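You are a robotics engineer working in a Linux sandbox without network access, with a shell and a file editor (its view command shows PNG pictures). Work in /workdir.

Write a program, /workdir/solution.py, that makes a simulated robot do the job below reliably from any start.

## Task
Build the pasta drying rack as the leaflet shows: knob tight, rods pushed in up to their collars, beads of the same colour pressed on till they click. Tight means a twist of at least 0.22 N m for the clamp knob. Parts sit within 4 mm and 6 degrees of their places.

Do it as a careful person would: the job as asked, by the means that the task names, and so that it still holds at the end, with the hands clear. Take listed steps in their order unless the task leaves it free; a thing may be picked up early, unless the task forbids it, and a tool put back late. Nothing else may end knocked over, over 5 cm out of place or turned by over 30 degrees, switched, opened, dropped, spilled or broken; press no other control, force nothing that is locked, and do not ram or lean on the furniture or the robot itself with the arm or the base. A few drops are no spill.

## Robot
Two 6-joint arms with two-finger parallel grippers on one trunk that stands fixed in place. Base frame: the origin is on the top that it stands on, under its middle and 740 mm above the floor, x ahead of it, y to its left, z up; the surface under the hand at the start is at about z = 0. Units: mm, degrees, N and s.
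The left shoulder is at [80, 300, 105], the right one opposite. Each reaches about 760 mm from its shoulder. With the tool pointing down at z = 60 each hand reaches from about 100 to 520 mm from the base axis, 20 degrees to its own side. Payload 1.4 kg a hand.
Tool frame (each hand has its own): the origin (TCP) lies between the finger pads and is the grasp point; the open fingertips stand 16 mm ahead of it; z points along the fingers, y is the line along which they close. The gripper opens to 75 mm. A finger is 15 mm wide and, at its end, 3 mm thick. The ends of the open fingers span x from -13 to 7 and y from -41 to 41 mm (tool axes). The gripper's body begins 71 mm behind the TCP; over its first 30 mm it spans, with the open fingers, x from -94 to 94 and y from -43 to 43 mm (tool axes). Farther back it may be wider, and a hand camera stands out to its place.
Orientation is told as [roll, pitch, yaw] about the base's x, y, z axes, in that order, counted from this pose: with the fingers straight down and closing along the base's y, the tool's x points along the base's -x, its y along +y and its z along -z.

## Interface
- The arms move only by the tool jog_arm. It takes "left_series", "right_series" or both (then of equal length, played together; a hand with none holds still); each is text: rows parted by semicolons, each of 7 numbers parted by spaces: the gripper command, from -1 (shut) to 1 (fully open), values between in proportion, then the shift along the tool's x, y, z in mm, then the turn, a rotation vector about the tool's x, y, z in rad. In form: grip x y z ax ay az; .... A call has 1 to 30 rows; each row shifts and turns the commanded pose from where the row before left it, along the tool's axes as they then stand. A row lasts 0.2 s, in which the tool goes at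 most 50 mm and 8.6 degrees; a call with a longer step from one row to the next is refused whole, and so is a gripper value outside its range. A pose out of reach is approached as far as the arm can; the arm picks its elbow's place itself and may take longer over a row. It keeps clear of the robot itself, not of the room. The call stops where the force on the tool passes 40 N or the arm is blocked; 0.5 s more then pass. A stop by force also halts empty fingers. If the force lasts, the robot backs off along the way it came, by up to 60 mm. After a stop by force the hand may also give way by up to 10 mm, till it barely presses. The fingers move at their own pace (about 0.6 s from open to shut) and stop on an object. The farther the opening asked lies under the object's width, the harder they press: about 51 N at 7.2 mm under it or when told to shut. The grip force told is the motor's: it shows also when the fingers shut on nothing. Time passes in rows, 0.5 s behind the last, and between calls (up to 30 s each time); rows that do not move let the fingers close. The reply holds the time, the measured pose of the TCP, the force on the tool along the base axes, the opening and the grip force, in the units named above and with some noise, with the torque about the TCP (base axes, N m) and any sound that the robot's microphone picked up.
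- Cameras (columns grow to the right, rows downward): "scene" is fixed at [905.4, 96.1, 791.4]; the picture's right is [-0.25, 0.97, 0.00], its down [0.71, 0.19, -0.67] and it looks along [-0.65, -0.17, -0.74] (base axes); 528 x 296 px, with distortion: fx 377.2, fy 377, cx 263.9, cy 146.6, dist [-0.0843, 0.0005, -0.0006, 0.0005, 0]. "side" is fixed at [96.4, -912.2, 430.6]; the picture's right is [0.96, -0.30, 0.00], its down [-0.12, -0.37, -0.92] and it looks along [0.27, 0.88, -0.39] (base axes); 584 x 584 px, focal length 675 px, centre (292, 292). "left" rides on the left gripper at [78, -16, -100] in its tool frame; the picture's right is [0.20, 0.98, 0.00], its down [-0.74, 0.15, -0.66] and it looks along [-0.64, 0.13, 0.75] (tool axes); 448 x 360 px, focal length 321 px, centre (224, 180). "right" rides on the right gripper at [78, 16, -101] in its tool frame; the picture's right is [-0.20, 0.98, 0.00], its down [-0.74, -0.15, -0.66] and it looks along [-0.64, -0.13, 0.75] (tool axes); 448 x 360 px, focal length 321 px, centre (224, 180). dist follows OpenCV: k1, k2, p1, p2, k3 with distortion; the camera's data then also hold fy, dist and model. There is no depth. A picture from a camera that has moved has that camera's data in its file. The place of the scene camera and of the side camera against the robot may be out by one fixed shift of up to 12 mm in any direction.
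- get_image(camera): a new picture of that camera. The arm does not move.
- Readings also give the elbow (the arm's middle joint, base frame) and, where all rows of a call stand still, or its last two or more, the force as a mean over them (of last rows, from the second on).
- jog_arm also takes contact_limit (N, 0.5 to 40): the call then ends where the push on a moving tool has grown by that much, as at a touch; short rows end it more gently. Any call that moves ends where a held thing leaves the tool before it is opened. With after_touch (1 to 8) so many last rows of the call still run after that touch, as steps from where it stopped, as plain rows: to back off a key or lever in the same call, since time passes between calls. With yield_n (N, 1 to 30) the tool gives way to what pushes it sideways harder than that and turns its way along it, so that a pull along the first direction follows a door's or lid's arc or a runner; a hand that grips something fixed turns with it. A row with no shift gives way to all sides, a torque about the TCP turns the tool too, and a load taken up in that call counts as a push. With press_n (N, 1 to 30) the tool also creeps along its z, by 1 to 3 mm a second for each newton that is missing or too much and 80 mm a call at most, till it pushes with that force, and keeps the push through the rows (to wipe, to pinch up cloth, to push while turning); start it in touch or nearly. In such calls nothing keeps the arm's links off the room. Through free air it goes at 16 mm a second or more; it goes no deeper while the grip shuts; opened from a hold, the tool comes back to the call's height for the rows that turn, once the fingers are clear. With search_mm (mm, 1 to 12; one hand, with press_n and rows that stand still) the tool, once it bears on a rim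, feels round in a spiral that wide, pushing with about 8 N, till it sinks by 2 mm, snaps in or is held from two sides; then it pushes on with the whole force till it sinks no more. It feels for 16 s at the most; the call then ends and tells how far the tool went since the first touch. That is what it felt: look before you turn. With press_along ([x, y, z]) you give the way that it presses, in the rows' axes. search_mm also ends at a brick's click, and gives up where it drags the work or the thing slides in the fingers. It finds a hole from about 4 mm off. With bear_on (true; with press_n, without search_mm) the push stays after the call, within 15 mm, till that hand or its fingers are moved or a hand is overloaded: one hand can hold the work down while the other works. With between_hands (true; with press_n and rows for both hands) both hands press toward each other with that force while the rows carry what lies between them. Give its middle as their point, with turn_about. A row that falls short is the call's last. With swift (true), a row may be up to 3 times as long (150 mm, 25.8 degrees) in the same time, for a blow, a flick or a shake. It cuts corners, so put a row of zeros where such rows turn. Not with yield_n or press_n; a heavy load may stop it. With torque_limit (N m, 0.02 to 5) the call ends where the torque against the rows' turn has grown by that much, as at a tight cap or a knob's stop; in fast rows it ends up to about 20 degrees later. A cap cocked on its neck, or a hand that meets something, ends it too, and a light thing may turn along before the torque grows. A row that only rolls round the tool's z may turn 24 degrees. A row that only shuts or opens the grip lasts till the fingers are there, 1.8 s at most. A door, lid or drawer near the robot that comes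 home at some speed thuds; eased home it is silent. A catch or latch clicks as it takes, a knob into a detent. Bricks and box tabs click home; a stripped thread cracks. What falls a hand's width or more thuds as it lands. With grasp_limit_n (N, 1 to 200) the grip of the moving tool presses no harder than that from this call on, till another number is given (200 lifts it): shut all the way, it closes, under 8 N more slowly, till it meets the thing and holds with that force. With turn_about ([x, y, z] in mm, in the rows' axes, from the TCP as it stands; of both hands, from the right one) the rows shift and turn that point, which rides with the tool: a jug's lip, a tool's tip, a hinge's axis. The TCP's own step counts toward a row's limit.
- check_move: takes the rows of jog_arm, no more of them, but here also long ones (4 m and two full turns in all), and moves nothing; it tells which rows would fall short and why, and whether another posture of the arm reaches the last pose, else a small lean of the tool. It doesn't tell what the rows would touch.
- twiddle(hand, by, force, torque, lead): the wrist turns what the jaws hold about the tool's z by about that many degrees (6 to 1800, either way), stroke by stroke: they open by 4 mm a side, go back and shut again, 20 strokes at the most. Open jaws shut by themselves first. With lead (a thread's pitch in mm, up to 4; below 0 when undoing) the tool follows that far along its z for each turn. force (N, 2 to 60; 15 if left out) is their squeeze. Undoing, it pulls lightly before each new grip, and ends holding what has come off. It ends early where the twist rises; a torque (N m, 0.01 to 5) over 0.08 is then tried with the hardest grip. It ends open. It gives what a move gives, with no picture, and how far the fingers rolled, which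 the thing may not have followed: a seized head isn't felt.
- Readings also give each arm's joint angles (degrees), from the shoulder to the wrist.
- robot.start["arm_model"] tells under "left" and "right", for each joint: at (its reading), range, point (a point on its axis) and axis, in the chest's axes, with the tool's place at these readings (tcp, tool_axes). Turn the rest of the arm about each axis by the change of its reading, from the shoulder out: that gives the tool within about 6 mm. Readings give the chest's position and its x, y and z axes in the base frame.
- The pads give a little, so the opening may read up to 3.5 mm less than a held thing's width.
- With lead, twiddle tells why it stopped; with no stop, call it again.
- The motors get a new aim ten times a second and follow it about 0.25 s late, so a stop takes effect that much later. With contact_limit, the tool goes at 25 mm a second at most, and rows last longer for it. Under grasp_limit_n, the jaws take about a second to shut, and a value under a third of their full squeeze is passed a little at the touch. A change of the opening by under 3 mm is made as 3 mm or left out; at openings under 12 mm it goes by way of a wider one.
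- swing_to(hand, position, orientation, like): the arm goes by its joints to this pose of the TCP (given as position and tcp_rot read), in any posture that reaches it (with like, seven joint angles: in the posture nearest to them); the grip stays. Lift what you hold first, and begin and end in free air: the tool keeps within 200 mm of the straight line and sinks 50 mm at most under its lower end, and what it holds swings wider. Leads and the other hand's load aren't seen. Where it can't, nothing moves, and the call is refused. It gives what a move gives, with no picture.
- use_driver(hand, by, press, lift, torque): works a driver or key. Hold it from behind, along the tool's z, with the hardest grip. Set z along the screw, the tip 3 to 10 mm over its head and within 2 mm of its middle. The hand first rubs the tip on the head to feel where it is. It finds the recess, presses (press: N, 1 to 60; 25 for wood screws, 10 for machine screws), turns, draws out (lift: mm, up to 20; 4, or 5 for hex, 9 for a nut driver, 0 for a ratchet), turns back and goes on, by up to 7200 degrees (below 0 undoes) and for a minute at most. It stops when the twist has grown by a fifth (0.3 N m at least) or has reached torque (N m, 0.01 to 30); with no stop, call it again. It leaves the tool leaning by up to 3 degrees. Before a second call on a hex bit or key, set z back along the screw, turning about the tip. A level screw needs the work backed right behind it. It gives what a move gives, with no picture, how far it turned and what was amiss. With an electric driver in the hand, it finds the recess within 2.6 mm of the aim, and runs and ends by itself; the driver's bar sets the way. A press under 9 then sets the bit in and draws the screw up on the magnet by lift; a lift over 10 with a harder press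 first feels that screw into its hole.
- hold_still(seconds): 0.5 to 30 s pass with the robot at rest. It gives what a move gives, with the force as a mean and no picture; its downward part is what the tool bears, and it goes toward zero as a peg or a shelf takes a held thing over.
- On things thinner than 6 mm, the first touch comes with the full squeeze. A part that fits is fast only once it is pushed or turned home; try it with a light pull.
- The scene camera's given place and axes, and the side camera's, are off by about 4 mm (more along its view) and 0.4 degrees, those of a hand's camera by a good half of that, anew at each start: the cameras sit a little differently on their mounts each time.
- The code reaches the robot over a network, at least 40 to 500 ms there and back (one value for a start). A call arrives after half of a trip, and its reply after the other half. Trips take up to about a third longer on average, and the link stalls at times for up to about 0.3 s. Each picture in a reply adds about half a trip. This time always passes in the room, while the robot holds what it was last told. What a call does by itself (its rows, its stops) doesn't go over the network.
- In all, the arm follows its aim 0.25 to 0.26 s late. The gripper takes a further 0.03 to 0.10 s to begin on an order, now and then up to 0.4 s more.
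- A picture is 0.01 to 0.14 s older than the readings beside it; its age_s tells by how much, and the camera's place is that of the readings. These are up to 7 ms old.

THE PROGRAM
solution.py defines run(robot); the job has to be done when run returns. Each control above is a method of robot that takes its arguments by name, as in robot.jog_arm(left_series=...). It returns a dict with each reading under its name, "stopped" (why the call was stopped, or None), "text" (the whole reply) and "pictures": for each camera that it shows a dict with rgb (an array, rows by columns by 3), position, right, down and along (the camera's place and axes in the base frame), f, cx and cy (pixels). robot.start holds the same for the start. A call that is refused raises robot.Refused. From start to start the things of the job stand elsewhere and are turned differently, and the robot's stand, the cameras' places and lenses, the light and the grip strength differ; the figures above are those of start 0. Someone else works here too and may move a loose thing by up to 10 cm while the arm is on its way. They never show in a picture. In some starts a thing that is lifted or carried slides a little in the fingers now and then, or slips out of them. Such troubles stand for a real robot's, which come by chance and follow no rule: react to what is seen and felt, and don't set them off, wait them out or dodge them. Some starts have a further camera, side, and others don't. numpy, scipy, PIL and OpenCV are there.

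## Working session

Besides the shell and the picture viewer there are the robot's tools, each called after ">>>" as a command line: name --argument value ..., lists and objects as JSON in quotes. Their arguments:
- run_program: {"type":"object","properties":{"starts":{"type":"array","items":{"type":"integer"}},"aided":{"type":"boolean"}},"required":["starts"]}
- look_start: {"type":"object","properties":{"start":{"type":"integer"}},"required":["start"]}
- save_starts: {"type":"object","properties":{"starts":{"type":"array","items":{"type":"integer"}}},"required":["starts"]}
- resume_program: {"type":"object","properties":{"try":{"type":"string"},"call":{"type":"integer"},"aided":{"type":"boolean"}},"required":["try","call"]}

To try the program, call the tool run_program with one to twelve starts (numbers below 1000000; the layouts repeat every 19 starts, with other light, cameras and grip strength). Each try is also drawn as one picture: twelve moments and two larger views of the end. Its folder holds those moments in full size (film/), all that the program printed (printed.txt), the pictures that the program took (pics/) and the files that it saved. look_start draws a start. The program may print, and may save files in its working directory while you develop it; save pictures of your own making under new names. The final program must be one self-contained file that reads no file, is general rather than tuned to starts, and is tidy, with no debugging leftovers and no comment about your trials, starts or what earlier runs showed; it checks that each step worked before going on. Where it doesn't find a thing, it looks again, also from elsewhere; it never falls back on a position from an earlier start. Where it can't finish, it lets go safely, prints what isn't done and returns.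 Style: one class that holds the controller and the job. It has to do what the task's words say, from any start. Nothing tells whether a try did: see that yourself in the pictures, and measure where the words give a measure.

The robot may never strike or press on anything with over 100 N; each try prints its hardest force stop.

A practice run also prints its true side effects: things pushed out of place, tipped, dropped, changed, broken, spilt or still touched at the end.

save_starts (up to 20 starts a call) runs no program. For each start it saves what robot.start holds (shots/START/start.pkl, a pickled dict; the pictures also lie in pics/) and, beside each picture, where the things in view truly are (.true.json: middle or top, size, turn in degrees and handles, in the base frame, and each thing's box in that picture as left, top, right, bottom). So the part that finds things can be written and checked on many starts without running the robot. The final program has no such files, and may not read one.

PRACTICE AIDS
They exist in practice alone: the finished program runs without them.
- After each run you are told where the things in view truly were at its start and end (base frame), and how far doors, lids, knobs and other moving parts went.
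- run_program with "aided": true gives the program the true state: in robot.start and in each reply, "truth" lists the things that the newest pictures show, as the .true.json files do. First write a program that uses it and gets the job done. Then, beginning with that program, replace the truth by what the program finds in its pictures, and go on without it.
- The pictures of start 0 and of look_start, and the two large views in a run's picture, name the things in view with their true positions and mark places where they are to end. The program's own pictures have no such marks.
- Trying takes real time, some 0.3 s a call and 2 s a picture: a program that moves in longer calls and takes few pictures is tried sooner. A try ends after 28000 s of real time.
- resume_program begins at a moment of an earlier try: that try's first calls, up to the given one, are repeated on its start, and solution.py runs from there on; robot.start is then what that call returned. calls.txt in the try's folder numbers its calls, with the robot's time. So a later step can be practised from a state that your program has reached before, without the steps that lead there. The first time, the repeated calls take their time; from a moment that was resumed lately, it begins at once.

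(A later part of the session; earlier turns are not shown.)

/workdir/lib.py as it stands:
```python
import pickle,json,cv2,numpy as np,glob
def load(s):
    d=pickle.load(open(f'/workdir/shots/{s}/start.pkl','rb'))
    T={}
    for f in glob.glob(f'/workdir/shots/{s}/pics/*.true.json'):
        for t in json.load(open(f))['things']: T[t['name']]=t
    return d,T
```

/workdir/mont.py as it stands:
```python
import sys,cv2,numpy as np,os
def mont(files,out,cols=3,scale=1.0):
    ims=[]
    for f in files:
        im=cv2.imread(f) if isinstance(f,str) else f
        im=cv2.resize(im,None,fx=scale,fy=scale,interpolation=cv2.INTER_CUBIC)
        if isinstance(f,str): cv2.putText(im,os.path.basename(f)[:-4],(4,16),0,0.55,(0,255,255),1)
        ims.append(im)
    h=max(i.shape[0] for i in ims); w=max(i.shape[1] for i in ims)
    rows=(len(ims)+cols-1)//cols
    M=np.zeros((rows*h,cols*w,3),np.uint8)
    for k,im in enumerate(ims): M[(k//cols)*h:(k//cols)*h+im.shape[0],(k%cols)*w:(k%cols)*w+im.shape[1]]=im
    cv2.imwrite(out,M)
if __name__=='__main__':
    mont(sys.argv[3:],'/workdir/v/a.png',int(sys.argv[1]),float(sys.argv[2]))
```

View /workdir/v/a.png

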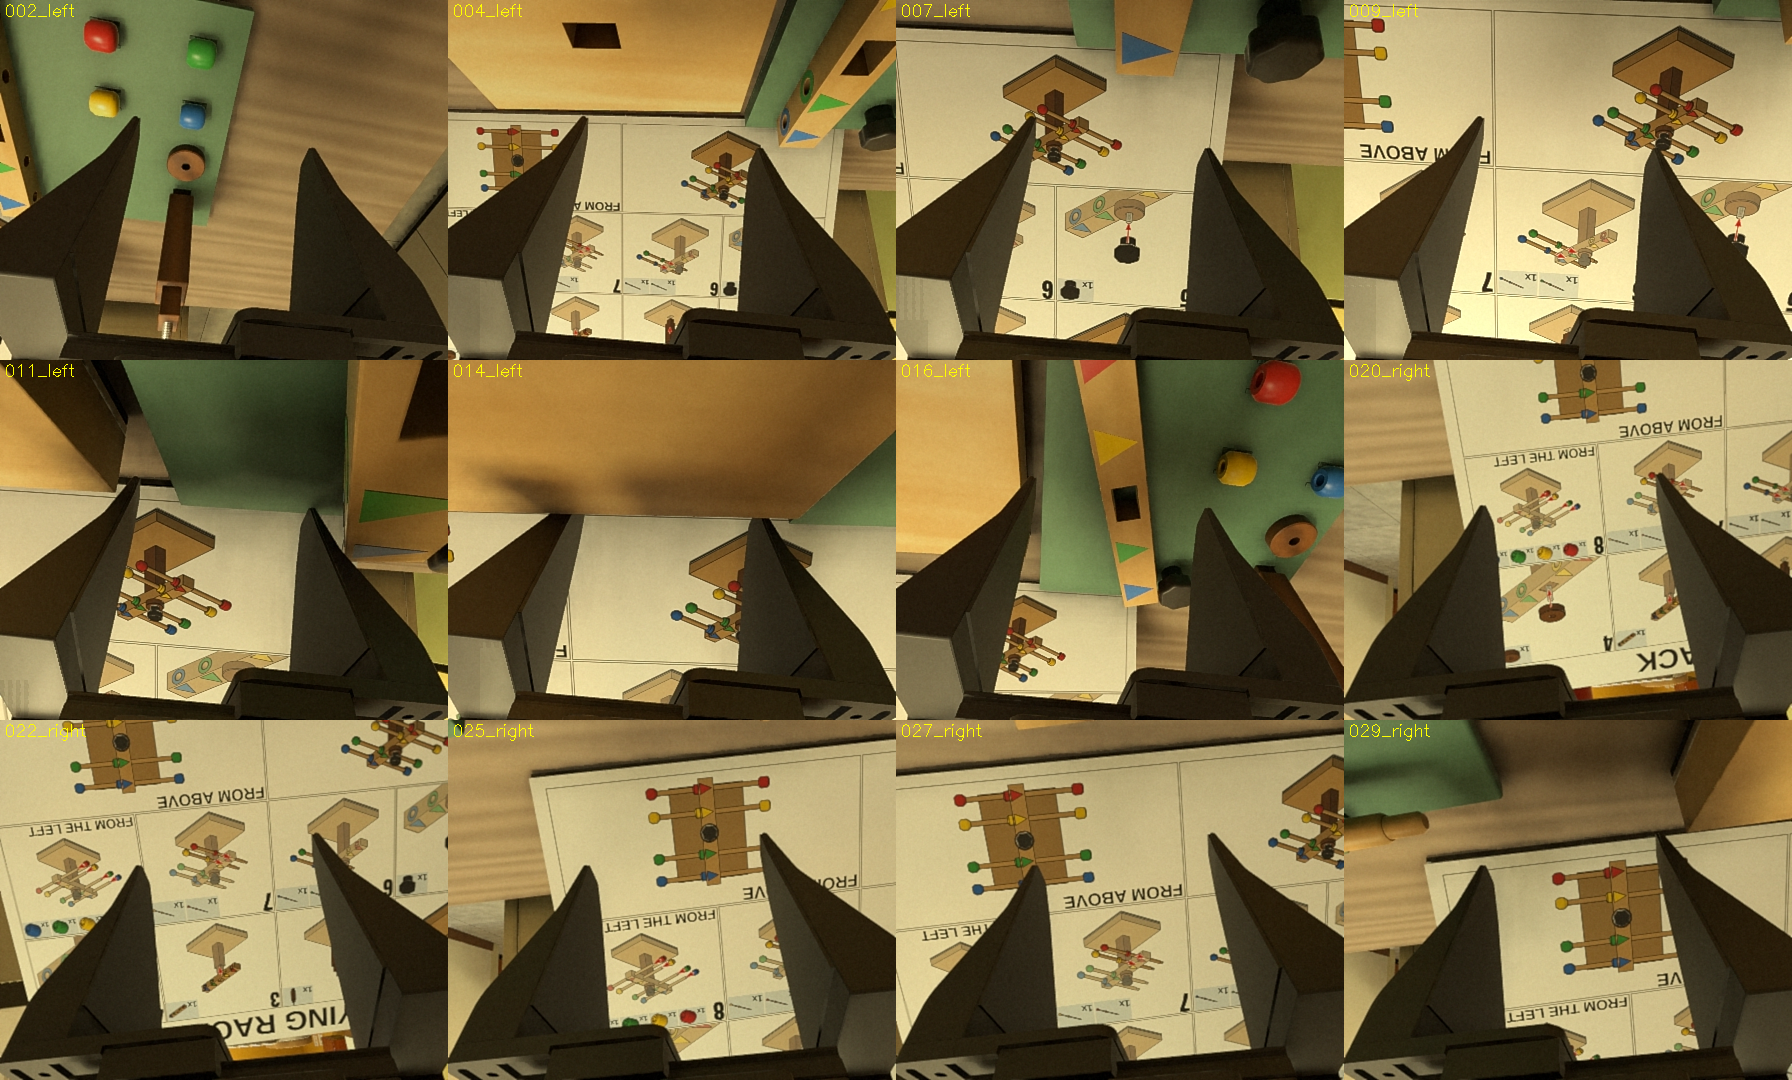

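```bash
cd /workdir; cat > kin.py <<'E'
import numpy as np
from scipy.spatial.transform import Rotation as Rot
R0=np.diag([-1.,1,-1])
def rpy(r,p,y): return Rot.from_euler('xyz',[r,p,y],degrees=True).as_matrix()@R0
def to_rpy(R): return Rot.from_matrix(R@R0).as_euler('xyz',degrees=True)
def rotv(v):
    v=np.asarray(v,float); a=np.sqrt(v@v)
    if a<1e-12: return np.eye(3)
    k=v/a; K=np.array([[0,-k[2],k[1]],[k[2],0,-k[0]],[-k[1],k[0],0]])
    return np.eye(3)+np.sin(a)*K+(1-np.cos(a))*K@K
def logv(R): return Rot.from_matrix(R).as_rotvec()
class Arm:
    def __init__(s,m,chest):
        u=[0,1,3,4,5,6]
        s.q0=np.array(m['at'])[u]; s.rng=np.array(m['range'])[u]
        s.pt=np.array(m['point'])[u]+chest; s.ax=np.array(m['axis'])[u]; s.ax/=np.linalg.norm(s.ax,axis=1)[:,None]
        s.tcp=np.array(m['tcp'])+chest; s.R=Rot.from_matrix(np.array(m['tool_axes']).T).as_matrix()
    def fk(s,q,jac=False):
        R=np.eye(3); t=np.zeros(3); P=[];A=[]
        for i in range(6):
            P.append(R@s.pt[i]+t); A.append(R@s.ax[i])
            Q=rotv(s.ax[i]*np.radians(q[i]-s.q0[i]))
            t=t+R@(s.pt[i]-Q@s.pt[i]); R=R@Q
        p=R@s.tcp+t; Rt=R@s.R
        if jac:
            P=np.array(P);A=np.array(A)
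            return p,Rt,np.vstack([np.cross(A,p-P).T,A.T]),P
        return p,Rt
    def ik(s,p,R,q=None):
        q=np.array(s.q0 if q is None else q,float)
        for it in range(60):
            pp,RR,J,_=s.fk(q,True)
            e=np.r_[p-pp,200*logv(R@RR.T)]
            if e@e<1e-3: return q
            J=J.copy(); J[3:]*=200
            d=np.degrees(np.linalg.solve(J.T@J+25*np.eye(6),J.T@e))
            q=q+d*min(1,20/np.abs(d).max())
        return None
    def margin(s,q):
        return -99 if q is None else min((q-s.rng[:,0]).min(),(s.rng[:,1]-q).min())
E
python3 -c "
from lib import *; from kin import *
d,T=load(0)
A=Arm(d['arm_model']['left'],np.array([0,0,105.]))
import pickle
L=pickle.load(open('runs/003_start0/log.pkl','rb'))
for r in L:
    if 'left_position' in r:
        q=np.array(r['left_joint angles'])[[0,1,3,4,5,6]]; p,R=A.fk(q); print(np.round(p-r['left_position'],1),np.round(to_rpy(R)-r['left_tcp_rot'],1))
print('max z by radial distance and pitch')
for pit in (0,-10,-20,-30,-45,-60,-90):
    row=[]
    for rad in range(150,651,50):
        ok=[z for z in range(0,420,10) if A.margin(A.ik(np.array([60+rad,300,z]),rpy(0,pit,0)))>1]
        row.append('%3d-%3d'%(min(ok),max(ok)) if ok else '   -   ')
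    print('%4d'%pit,' '.join(row))
print('     '+' '.join('%7d'%r for r in range(150,651,50)))
"
```

```text
[0.4 0.3 0. ] [-0.  -0.1  0.1]
[ 0.3 -0.   0.3] [-0. -0.  0.]
[0.1 0.4 0.1] [ 0.  -0.   0.1]
[-0.2 -0.2 -0.3] [ 0.  0. -0.]
[0.3 0.4 0.3] [ 0.  -0.   0.1]
[-0.  -0.5  0.6] [-0.  -0.1 -0. ]
[-0.1  0.   0.1] [-0.1  0.  -0. ]
[0.2 0.2 0.2] [ 0.1 -0.   0. ]
[0.1 0.  0.2] [-0.  -0.  -0.1]
[-0.1  0.4 -0.1] [-0.   0.1  0.1]
[-0.1  0.4 -0. ] [-0.  -0.   0.1]
[-0.1  0.4 -0. ] [ 0.1 -0.   0.1]
[-0.   0.4 -0. ] [ 0.1 -0.   0. ]
[-0.   0.1 -0. ] [-0. -0.  0.]
[ 0.1  0.1 -0. ] [-0. -0.  0.]
max z by radial distance and pitch
   0   0-160   0-170   0-170   0-160   0-140   0-100   0- 40    -       -       -       -   
 -10   0-190   0-200   0-210   0-210   0-190   0-170   0-120   0- 40    -       -       -   
 -20   0-220   0-240   0-250   0-250   0-240   0-220   0-190   0-130   0- 20    -       -   
 -30   0-260   0-280   0-300   0-300   0-290   0-280   0-250   0-200   0-130   0- 10    -   
 -45   0-320   0-350   0-370   0-370   0-370   0-350   0-330   0-290   0-240   0-170   0- 60
 -60 110-400  40-410  30-410   0-410   0-410   0-410   0-400   0-370   0-330   0-280   0-210
 -90 280-410 230-410 150-410 150-410  90-410  80-410  60-410  30-410   0-410   0-410   0-390
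         150     200     250     300     350     400     450     500     550     600     650
```

```bash
cd /workdir; cat > ex_head.py <<'E'
import pickle, time
class C:
    def __init__(s,robot):
        s.r=robot; s.last=robot.start; s.grip={'left':1,'right':1}; s.log=[]; s.truth={}
        am=robot.start.get('arm_model')
        s.arm={h:Arm(am[h],np.array([0,0,105.])) for h in s.grip} if am else None
        s.see(robot.start)
        s.cam={}
        for h in s.grip:
            p,R=s.pose(h); c=robot.start['pictures'][h]
            s.cam[h]=(R.T@(c['position']-p),R.T@np.array([c['right'],c['down'],c['along']]).T)
        s.shots=[]
    def see(s,r):
        tr=r.get('truth') or []
        if isinstance(tr,dict): tr=tr['things']
        for t in tr: s.truth[t['name']]=t
    def pose(s,h): return np.array(s.last[h+'_position']),rpy(*s.last[h+'_tcp_rot'])
    def q(s,h): return np.array(s.last[h+'_joint angles'])[[0,1,3,4,5,6]]
    def go(s,h,p,R,step=30,quiet=False,**kw):
        p0,R0_=s.pose(h); p=np.array(p,float)
        rv=logv(R0_.T@R)
        n=int(max(1,np.ceil(np.linalg.norm(p-p0)/step),np.ceil(np.linalg.norm(rv)/0.12)))
        rows=[];Rc=R0_;q=s.q(h)
        for i in range(n):
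            d=Rc.T@(p-p0)/n
            rows.append(' '.join('%.5f'%v for v in [s.grip[h],*d,*(rv/n)]))
            Rc=Rc@rotv(rv/n)
            q=s.arm[h].ik(p0+(p-p0)*(i+1)/n,Rc,q)
            if s.arm[h].margin(q)<0.5:
                print('UNREACHABLE',h,p,to_rpy(R),i,n,q); return False
        s.last=s.r.jog_arm(**{h+'_series':';'.join(rows)},**kw); s.log.append(s.last)
        q,Q=s.pose(h)
        if not quiet: print(h,'cmd',p.round(1),'err',np.round(q-p,1),np.round(np.degrees(logv(Q@R.T)),1),s.last['stopped'],s.last[h+'_force'])
        return True
    def setgrip(s,h,g,**kw):
        s.grip[h]=g; s.last=s.r.jog_arm(**{h+'_series':'%f 0 0 0 0 0 0'%g},**kw); s.log.append(s.last)
    def pic(s,c,tag=''):
        r=s.r.get_image(camera=c); s.see(r)
        s.shots.append(dict(cam=c,tag=tag,pic=r['pictures'][c],read={k:v for k,v in s.last.items() if k not in('pictures','truth','arm_model','text')},truth=dict(s.truth)))
        return r
    def view(s,h,pt,R,dist,px=(224,110),tag='',quiet=True):
        cp,cR=s.cam[h]; v=np.array([(px[0]-224)/321.4,(px[1]-180)/321.4,1]); v/=np.linalg.norm(v)
        p=np.array(pt)-R@(cp+cR@v*dist)
        if s.go(h,p,R,quiet=quiet): s.pic(h,tag); return True
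    def T(s,n): return np.array(s.truth[n]['centre'])
    def dump(s): pickle.dump(dict(log=s.log,shots=s.shots,start=s.r.start),open('log.pkl','wb'))
E
cat > ex1.py <<'E'
def run(robot):
    c=C(robot)
    L=c.T('pasta drying rack leaflet')
    print(c.cam)
    c.go('left',[300,250,260],rpy(0,-30,0))
    c.go('right',[330,-250,260],rpy(0,-30,0))
    def lp(u,v): return np.array([L[0]-96+0.45*v,L[1]+u,v])
    for h,us in (('left',(150,50)),('right',(-150,-50))):
        for u in us:
            for v in (205,125):
                c.view(h,lp(u,v),rpy(0,-42,-12 if h=='left' else 12),175,(224,110),'leaf')
        c.go(h,[300,300 if h=='left' else -300,260],rpy(0,-30,0))
    B=c.T('pasta rack base')
    for yaw,pit,d in((-40,0,260),(-40,-10,230),(0,-10,230),(-80,-10,230)):
        c.view('left',B+[0,0,15],rpy(0,pit,yaw),d,(224,110),'base')
    c.view('left',B+[0,0,15],rpy(0,10,-40),160,(224,80),'base')
    c.go('left',[300,150,220],rpy(0,-30,0))
    P=c.T('pasta rack post')
    for yaw,pit,z,d in((0,-30,160,170),(30,-30,160,170),(0,-45,160,170),(0,-20,100,260)):
        c.view('left',[P[0],P[1],z],rpy(0,pit,yaw),d,(224,120),'post')
    for n in ('clamp disc','clamp knob','yellow end bead','pasta rack beam'):
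        c.view('left',c.T(n),rpy(0,0,0),170,(224,100),n)
    c.go('left',[280,200,220],rpy(0,-25,0))
    c.go('left',[300,350,220],rpy(0,-25,0))
    for n in ('yellow end bead','pasta rack beam'):
        c.view('right',c.T(n),rpy(0,-15,65),230,(224,100),n)
    c.go('right',[330,-250,160],rpy(0,-10,0))
    Rr=c.T('red drying rod')
    for dy in (90,0,-90):
        c.view('right',Rr+[25,dy,0],rpy(0,5,0),170,(224,100),'rod')
    c.dump()
E
cat kin.py ex_head.py ex1.py > solution.py
```

```text
(no output)
```

>>> run_program --starts '[7]' --aided true

```text
start 7: the program ran to its end; ended at 66 s after 46 calls; force stops 0; side effects: none; picture: runs/004_start7/film.png
truly, at the start (base frame, mm): pasta rack base middle [365.0, 19.0, 15.0], turned -96.0 degrees; pasta rack post middle [460.0, 330.0, 95.0], turned -89.0 degrees; pasta rack beam middle [384.0, 164.0, 29.0], turned -89.0 degrees; clamp disc middle [405.0, 329.0, 22.0], turned -89.0 degrees; red drying rod middle [373.0, -308.0, 29.0], turned -1.0 degrees; yellow drying rod middle [423.0, -308.0, 29.0], turned -1.0 degrees; green drying rod middle [473.0, -309.0, 29.0], turned -1.0 degrees; blue drying rod middle [323.0, -307.0, 29.0], turned -1.0 degrees; clamp knob middle [449.0, 236.0, 31.0], turned 77.0 degrees; red end bead middle [297.0, 252.0, 26.0], turned 161.0 degrees; yellow end bead middle [352.0, 253.0, 26.0], turned 161.0 degrees; green end bead middle [295.0, 327.0, 26.0], turned 161.0 degrees; blue end bead middle [350.0, 328.0, 26.0], turned 161.0 degrees; rod holder middle [398.0, -308.0, 15.0], turned -91.0 degrees; pasta rack parts holder middle [382.0, 244.0, 9.0], turned -89.0 degrees; pasta drying rack leaflet middle [615.0, 10.0, 133.0], turned -90.0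 degrees
truly, at the end (base frame, mm): pasta rack base middle [365.0, 19.0, 15.0], turned -96.0 degrees; pasta rack post middle [454.0, 270.0, 53.0], turned -97.0 degrees; pasta rack beam middle [384.0, 164.0, 29.0], turned -89.0 degrees; clamp disc middle [405.0, 329.0, 22.0], turned -89.0 degrees; red drying rod middle [373.0, -308.0, 29.0], turned -1.0 degrees; yellow drying rod middle [423.0, -308.0, 29.0], turned -1.0 degrees; green drying rod middle [473.0, -309.0, 29.0], turned -1.0 degrees; blue drying rod middle [323.0, -307.0, 29.0], turned -1.0 degrees; clamp knob middle [449.0, 237.0, 32.0], turned 77.0 degrees; red end bead middle [297.0, 252.0, 26.0], turned 161.0 degrees; yellow end bead middle [352.0, 253.0, 26.0], turned 161.0 degrees; green end bead middle [295.0, 327.0, 26.0], turned 161.0 degrees; blue end bead middle [350.0, 328.0, 26.0], turned 161.0 degrees; rod holder middle [398.0, -308.0, 15.0], turned -91.0 degrees; pasta rack parts holder middle [382.0, 244.0, 9.0], turned -89.0 degrees
{'left': (array([  78.06154363,  -16.24985108, -100.19679508]), array([[ 2.01974470e-01, -7.38253464e-01, -6.43562074e-01],
       [ 9.79405292e-01,  1.52107152e-01,  1.32932146e-01],
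       [-1.93331855e-04, -6.57119257e-01,  7.53823747e-01]])), 'right': (array([  76.77967573,   16.25090252, -100.49800775]), array([[-2.02961391e-01, -7.38287164e-01, -6.43128801e-01],
       [ 9.79208206e-01, -1.53508367e-01, -1.32833295e-01],
       [-6.41930223e-04, -6.56773702e-01,  7.54153142e-01]]))}
left cmd [300. 250. 260.] err [ 1.2  0.9 -0.7] [-0.2  0.1  0. ] None [2.5, 0.4, 2.9]
right cmd [ 330. -250.  260.] err [ 1.8 -0.9 -2. ] [-0.1  0.5 -0.1] None [-0.4, -1.5, -1.0]
UNREACHABLE left [573.01575564  67.29299768 241.51165768] [  0. -42. -12.] 3 5 None
left cmd [300. 300. 260.] err [-0.4 -0.8 -3.9] [0.4 0.1 0.2] None [-1.0, -1.3, -3.0]
UNREACHABLE right [ 572.322012   -147.51216169  240.51278219] [  0. -42.  12.] 8 9 None
UNREACHABLE right [572.322012   -47.51216169 240.51278219] [  0. -42.  12.] 3 5 None
right cmd [ 300. -300.  260.] err [-0.4  4.1 -3.6] [-0.4  0.3 -0.4] None [-0.2, 1.5, -2.6]
UNREACHABLE left [324.99417012  40.68352358 157.66643942] [  0.   0. -40.] 8 10 [41.56921106 27.25512598 60.37196986 89.56553958 91.27503238  5.45359014]
UNREACHABLE left [384.37515036   6.882238    72.92739817] [-3.18055468e-15  1.00000000e+01 -4.00000000e+01] 3 7 [ 42.0876874   47.06278474  45.62909137  89.27844672  88.86870017
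 -14.99533598]
left cmd [300. 150. 220.] err [ 1.9 -1.2 -0.5] [-0.3  0.5 -0.7] None [0.1, 1.4, -2.5]
left cmd [280. 200. 220.] err [ 1.4 -1.4 -4.7] [-0.3  0.9 -0. ] None [0.7, 0.7, -1.3]
left cmd [300. 350. 220.] err [-2.4 -1.8  2.1] [-0.2 -0.3  0.4] None [-0.4, -1.4, -0.2]
UNREACHABLE right [325.66906304 208.05196605 120.09047837] [  0. -15.  65.] 14 18 None
UNREACHABLE right [357.66906304 119.05196605 123.09047837] [  0. -15.  65.] 13 15 None
right cmd [ 330. -250.  160.] err [-3.1 -0.4  3.3] [ 0.1 -0.4  0.1] None [-2.9, -1.2, -1.6]
```

```bash
cd /workdir; cat > sh.py <<'E'
import sys,pickle,cv2,numpy as np
from mont import mont
def shots(run): 
    import glob
    return pickle.load(open(glob.glob(f'/workdir/runs/{int(run):03d}_*')[0]+'/log.pkl','rb'))
if __name__=='__main__':
    S=shots(sys.argv[1])['shots']; cols=int(sys.argv[2]); sc=float(sys.argv[3]); flip=sys.argv[4]=='f'
    idx=[]
    for a in sys.argv[5:]:
        if ':' in a: lo,hi=a.split(':'); idx+=list(range(int(lo),min(int(hi),len(S))))
        else: idx.append(int(a))
    ims=[]
    for i in idx:
        im=S[i]['pic']['rgb'][:,:,::-1]
        if flip and S[i]['cam'] in('left','right'): im=im[::-1,::-1]
        im=cv2.resize(np.ascontiguousarray(im),None,fx=sc,fy=sc,interpolation=cv2.INTER_CUBIC)
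        cv2.putText(im,'%d %s %s'%(i,S[i]['cam'],S[i]['tag']),(4,16),0,0.55,(0,255,255),1); ims.append(im)
    mont(ims,'/workdir/v/a.png',cols); print(len(S))
E
python3 sh.py 4 3 1.3 f 0:5
```

```text
19
```

View /workdir/v/a.png

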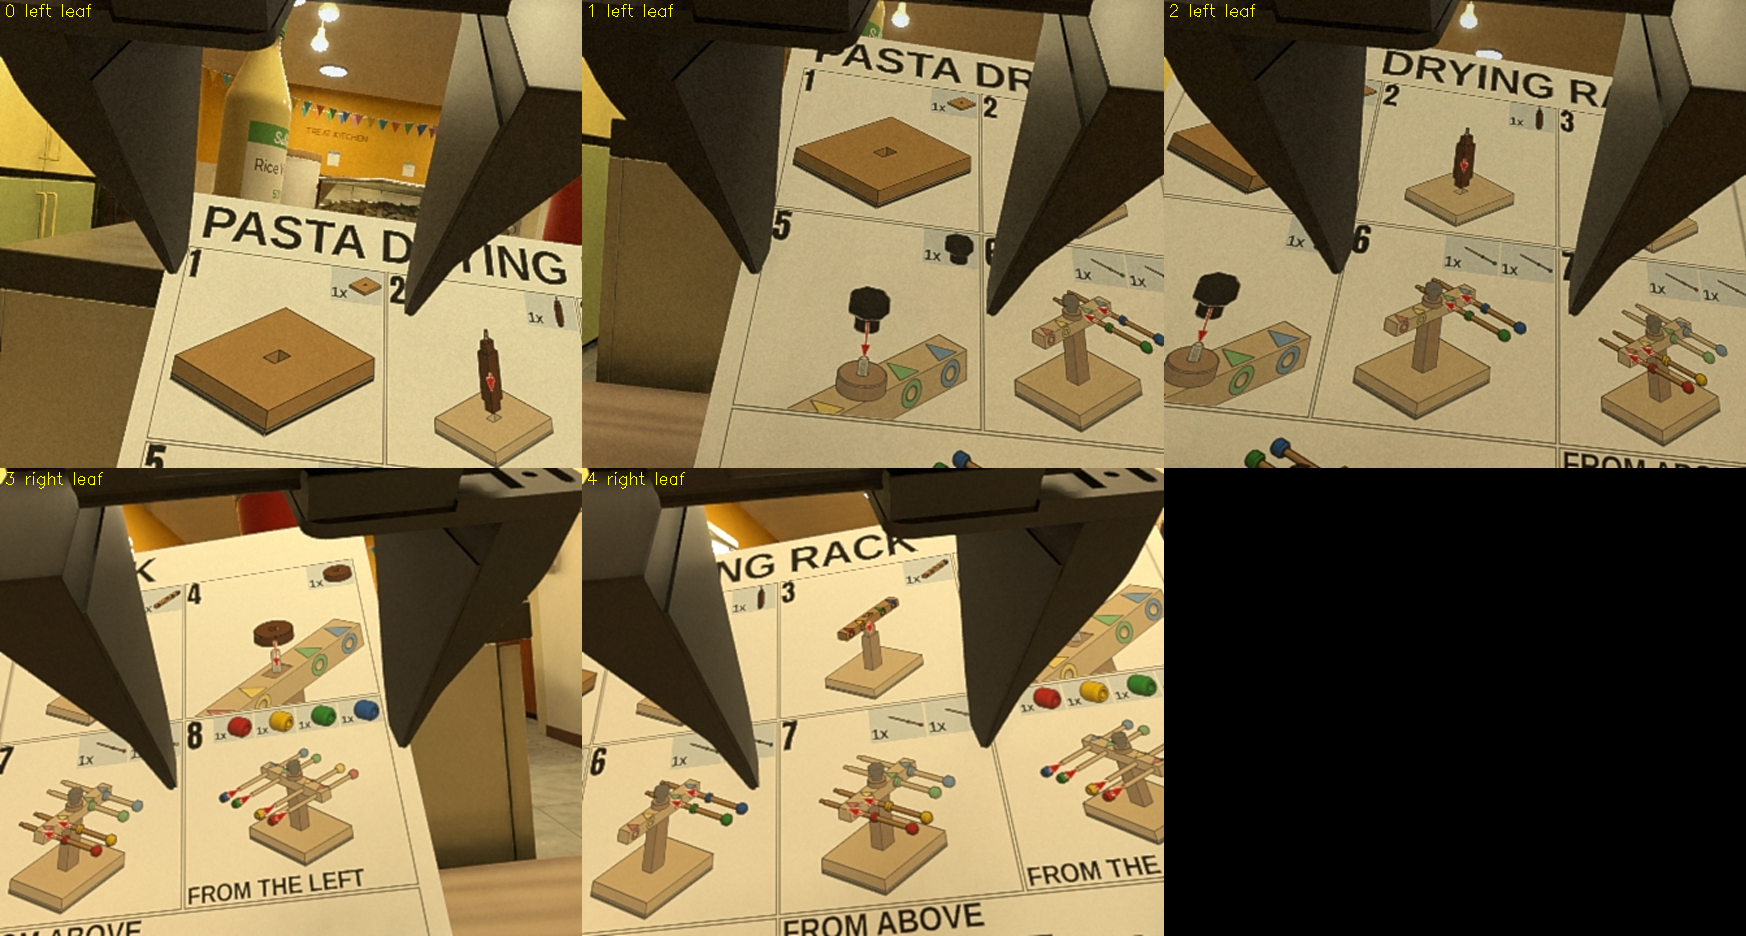

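```bash
cd /workdir; python3 sh.py 4 4 1 f 5:19
```

```text
19
```

View /workdir/v/a.png

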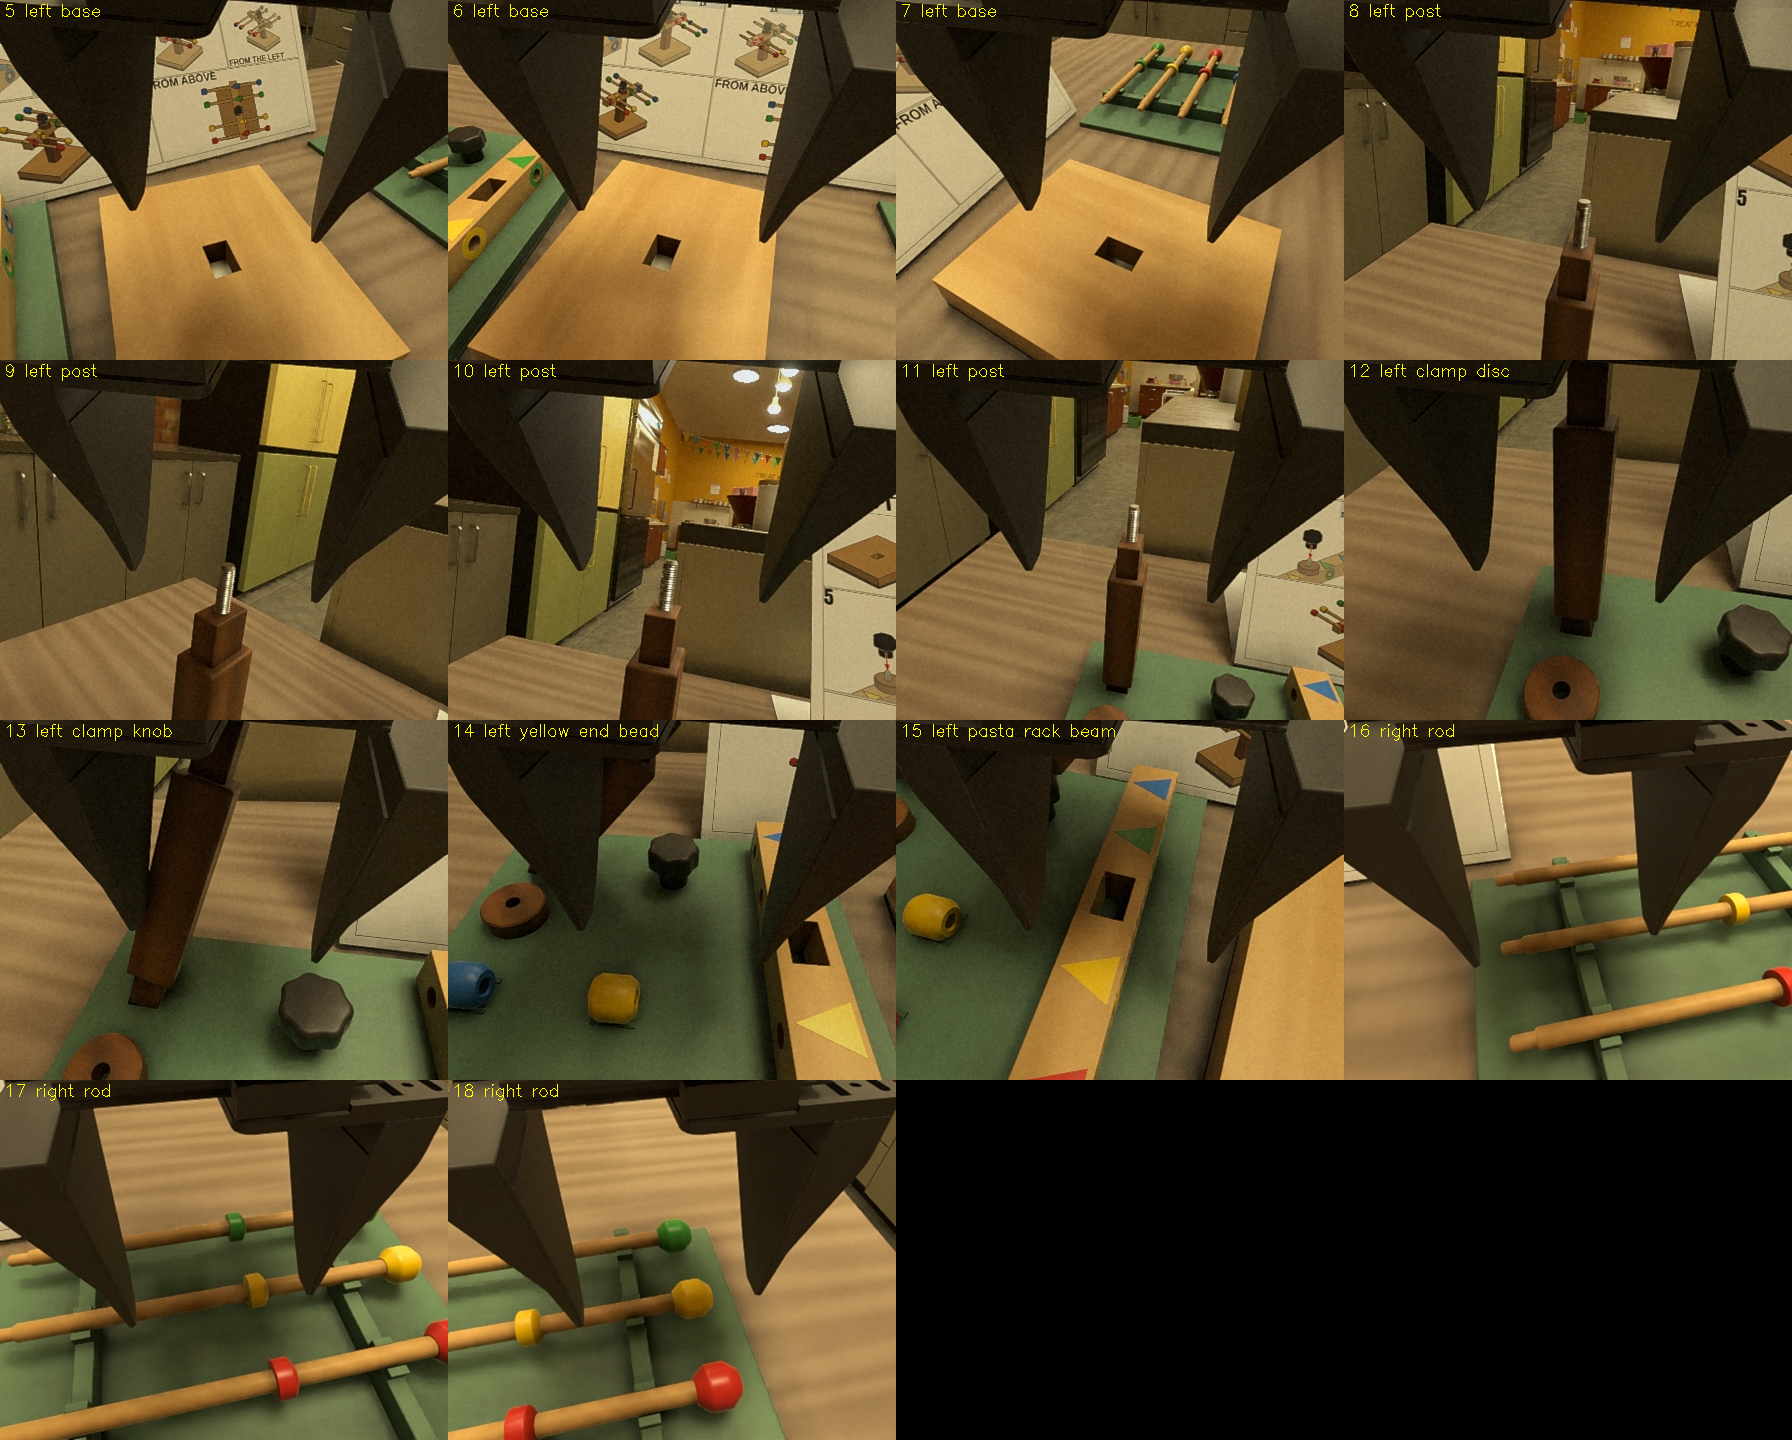

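```bash
cd /workdir; python3 -c "
from lib import *; from mont import mont
from kin import *
ims=[]
def proj(c,P):
    X=(np.atleast_2d(P)-c['position'])@np.array([c['right'],c['down'],c['along']]).T
    return X[:,:2]/X[:,2:]*c['f']+[c['cx'],c['cy']]
for s,h in [(6,'left'),(0,'right'),(16,'left'),(10,'right'),(13,'left'),(3,'left')]:
    d,T=load(s); c=d['pictures']['side']; p=np.array(d[h+'_position']); R=rpy(*d[h+'_tcp_rot'])
    u=proj(c,p+[0,0,90])[0]; dist=np.linalg.norm(p-c['position']); k=600/(330*c['f']/dist)
    M=np.array([[k,0,300-k*u[0]],[0,k,300-k*u[1]]])
    im=cv2.warpAffine(c['rgb'][:,:,::-1],M,(600,600),flags=cv2.INTER_CUBIC)
    im=(255*(im/255.)**0.6).astype(np.uint8)
    def L(a,b,col):
        U=proj(c,[p+R@a,p+R@b])*k+M[:,2]; cv2.line(im,tuple(U[0].astype(int)),tuple(U[1].astype(int)),col,1)
    for z in (-71,):
        C=[np.array([x,y,z]) for x,y in((-94,-43),(94,-43),(94,43),(-94,43))]
        for i in range(4): L(C[i],C[(i+1)%4],(0,255,0))
    L(np.zeros(3),np.array([30,0,0]),(0,0,255));L(np.zeros(3),np.array([0,37,0]),(0,255,255))
    ims.append(im)
mont(ims,'v/a.png',3)
"
```

```text
(no output)
```

View /workdir/v/a.png

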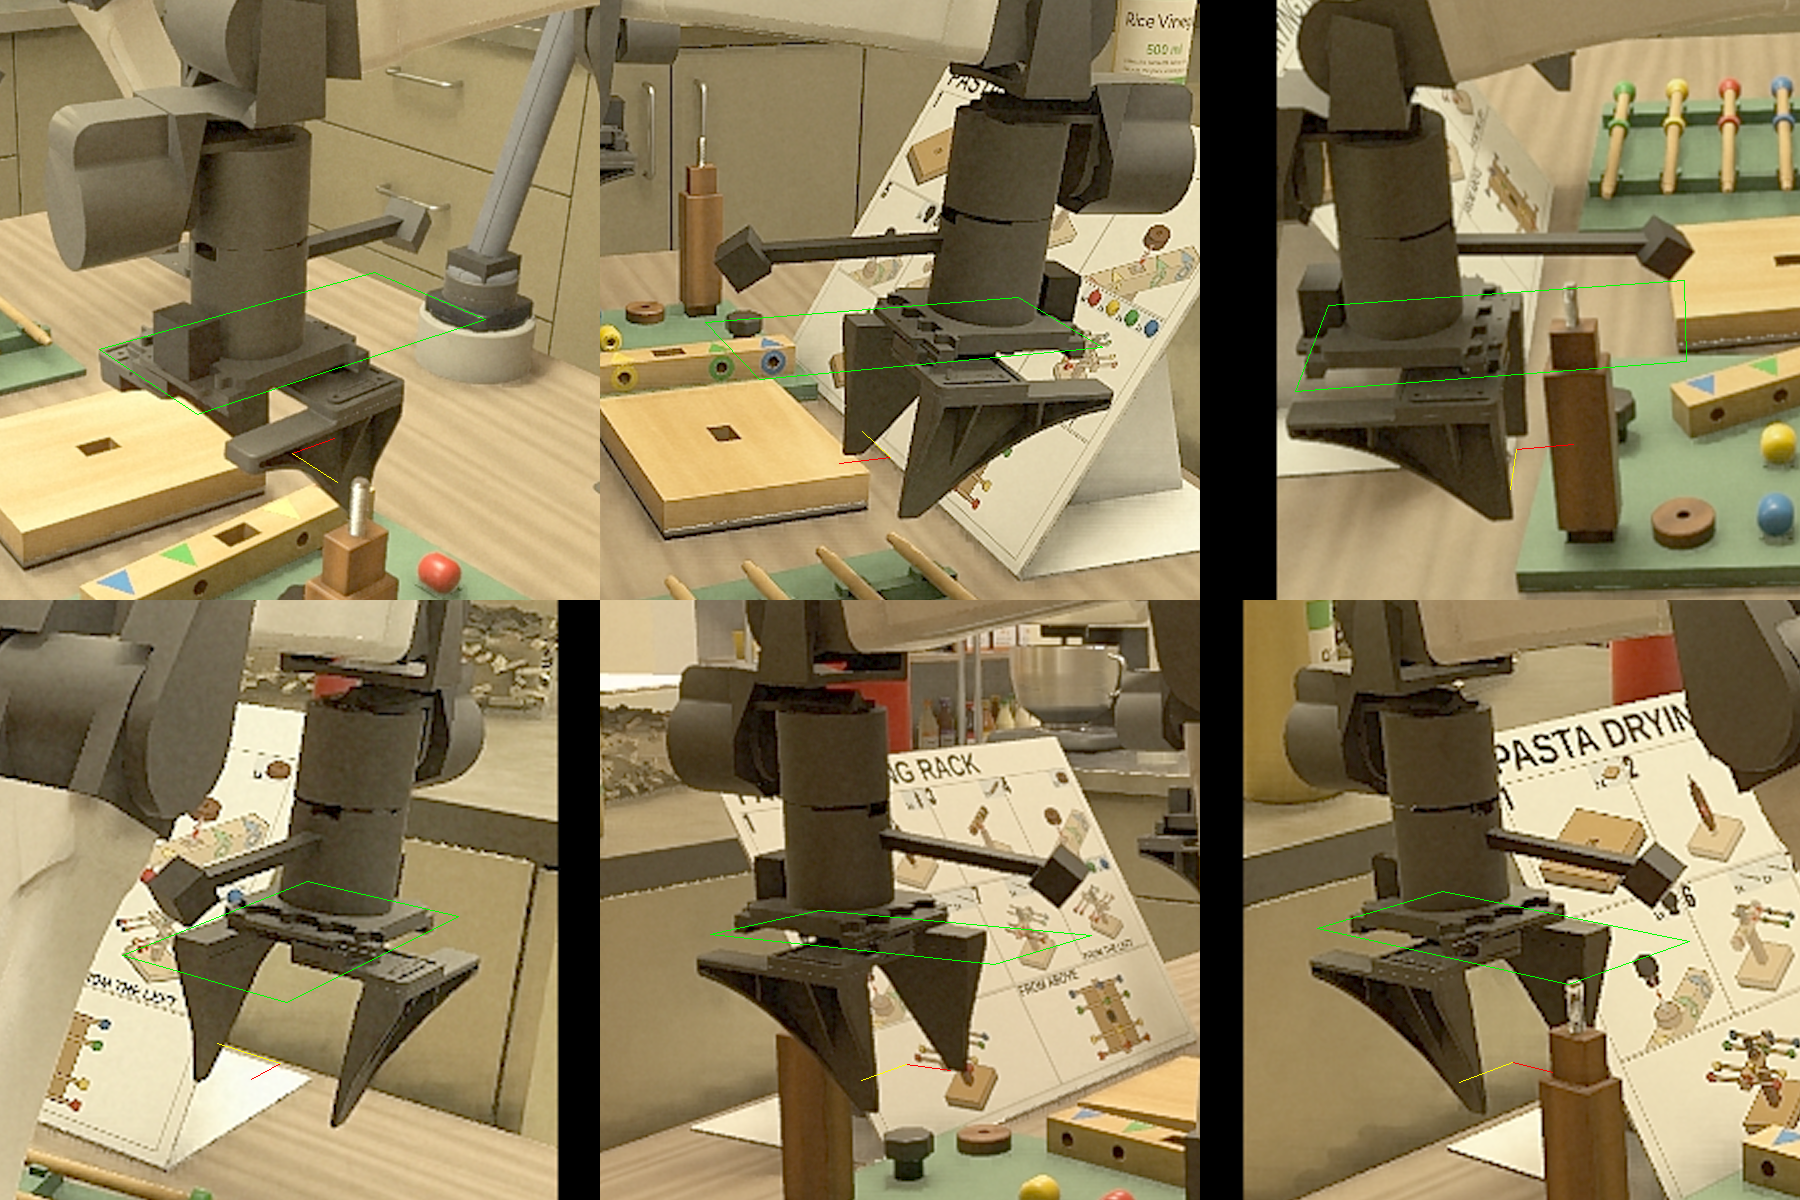

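```bash
cd /workdir; cat >> ex_head.py <<'E'
    def handpts(s,h):
        P=[]
        for z,x0,x1,y in((16,-13,7,41),(-5,-35,7,48),(-25,-60,9,58),(-48,-94,12,70),(-60,-94,12,70),(-80,-94,15,45),(-110,-75,-14,30),(-140,-130,-14,32),(-190,-130,-14,32)):
            for x in np.linspace(x0,x1,int((x1-x0)/14)+2):
                for yy in np.linspace(-y,y,int(y/7)+2): P.append((x,yy,z))
        for x in (0,30,60,78,94):
            for z in (-88,-116):
                for y in (-28,0,28): P.append((x,y,z))
        return np.array(P,float)
    def clear(s,h,p,R):
        P=s.handpts(h)@R.T+p; m=P[:,2].min()
        for n,t in s.truth.items():
            c=np.array(t['centre']); Q=(P-c)@rotv([0,0,np.radians(t['yaw'])])
            if 'leaflet' in n:
                d=(c[0]-96+0.42*P[:,2]-P[:,0])*0.9; d=np.maximum(d,np.maximum(np.abs(P[:,1]-c[1])-210,P[:,2]-265)); m=min(m,d.min()); continue
            sz=np.array(t['size'])/2
            if 'drying rod' in n: sz=sz[[0,2,1]]
            m=min(m,np.linalg.norm(np.maximum(np.abs(Q)-sz,0),axis=1).min())
        o='left' if h=='right' else 'right'; po,Ro=s.pose(o); O=s.handpts(o)[::3]@Ro.T+po
        return min(m,np.linalg.norm(P[::3,None]-O[None],axis=2).min()-20)
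    def pathok(s,h,p,R,m=25):
        p0,R0_=s.pose(h); rv=logv(R0_.T@R); q=s.q(h); n=int(max(np.linalg.norm(p-p0)/25,np.linalg.norm(rv)/.12))+1
        c0=s.clear(h,p0,R0_)
        for i in range(n):
            pp=p0+(p-p0)*(i+1)/n; RR=R0_@rotv(rv*(i+1)/n)
            q=s.arm[h].ik(pp,RR,q)
            if s.arm[h].margin(q)<2 or s.clear(h,pp,RR)<(min(m,c0-2) if i<n-1 else m): return False
        return True
    def viewpose(s,h,pt,R,dist,px=(224,110)):
        cp,cR=s.cam[h]; v=np.array([(px[0]-224)/321.4,(px[1]-180)/321.4,1]); v/=np.linalg.norm(v)
        return np.array(pt)-R@(cp+cR@v*dist)
E
cat > ex2.py <<'E'
def run(robot):
    c=C(robot); rng=np.random.default_rng(int(c.T('pasta rack base')[0]))
    park={'left':([230,330,250],rpy(0,-30,0)),'right':([230,-330,250],rpy(0,-30,0))}
    for h in park:
        p,R=c.pose(h); c.go(h,p+[-50,0,35],rpy(0,-8,0)); c.go(h,*park[h])
    for h,sg in(('left',1),('right',-1)):
        n=0
        for it in range(3000):
            tgt=c.T('pasta rack base') if n%3<2 else c.T('pasta rack parts holder' if h=='left' else 'rod holder')
            R=rpy(rng.uniform(-20,20),-rng.uniform(0,40),-sg*rng.uniform(-25,105))
            p=c.viewpose(h,tgt,R,rng.uniform(210,400),(224,rng.uniform(100,140)))
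            if c.arm[h].margin(c.arm[h].ik(p,R,c.q(h)))<3 or not c.pathok(h,p,R): continue
            c.go(h,p,R); c.pic(h,'v'); n+=1
            if n>=24: break
        p,R=c.pose(h)
        if not c.pathok(h,np.array(park[h][0]),park[h][1]): c.go(h,[p[0],p[1],250],rpy(0,-30,-sg*30))
        c.go(h,*park[h])
    c.dump()
E
cat kin.py ex_head.py ex2.py > solution.py
```

```text
(no output)
```

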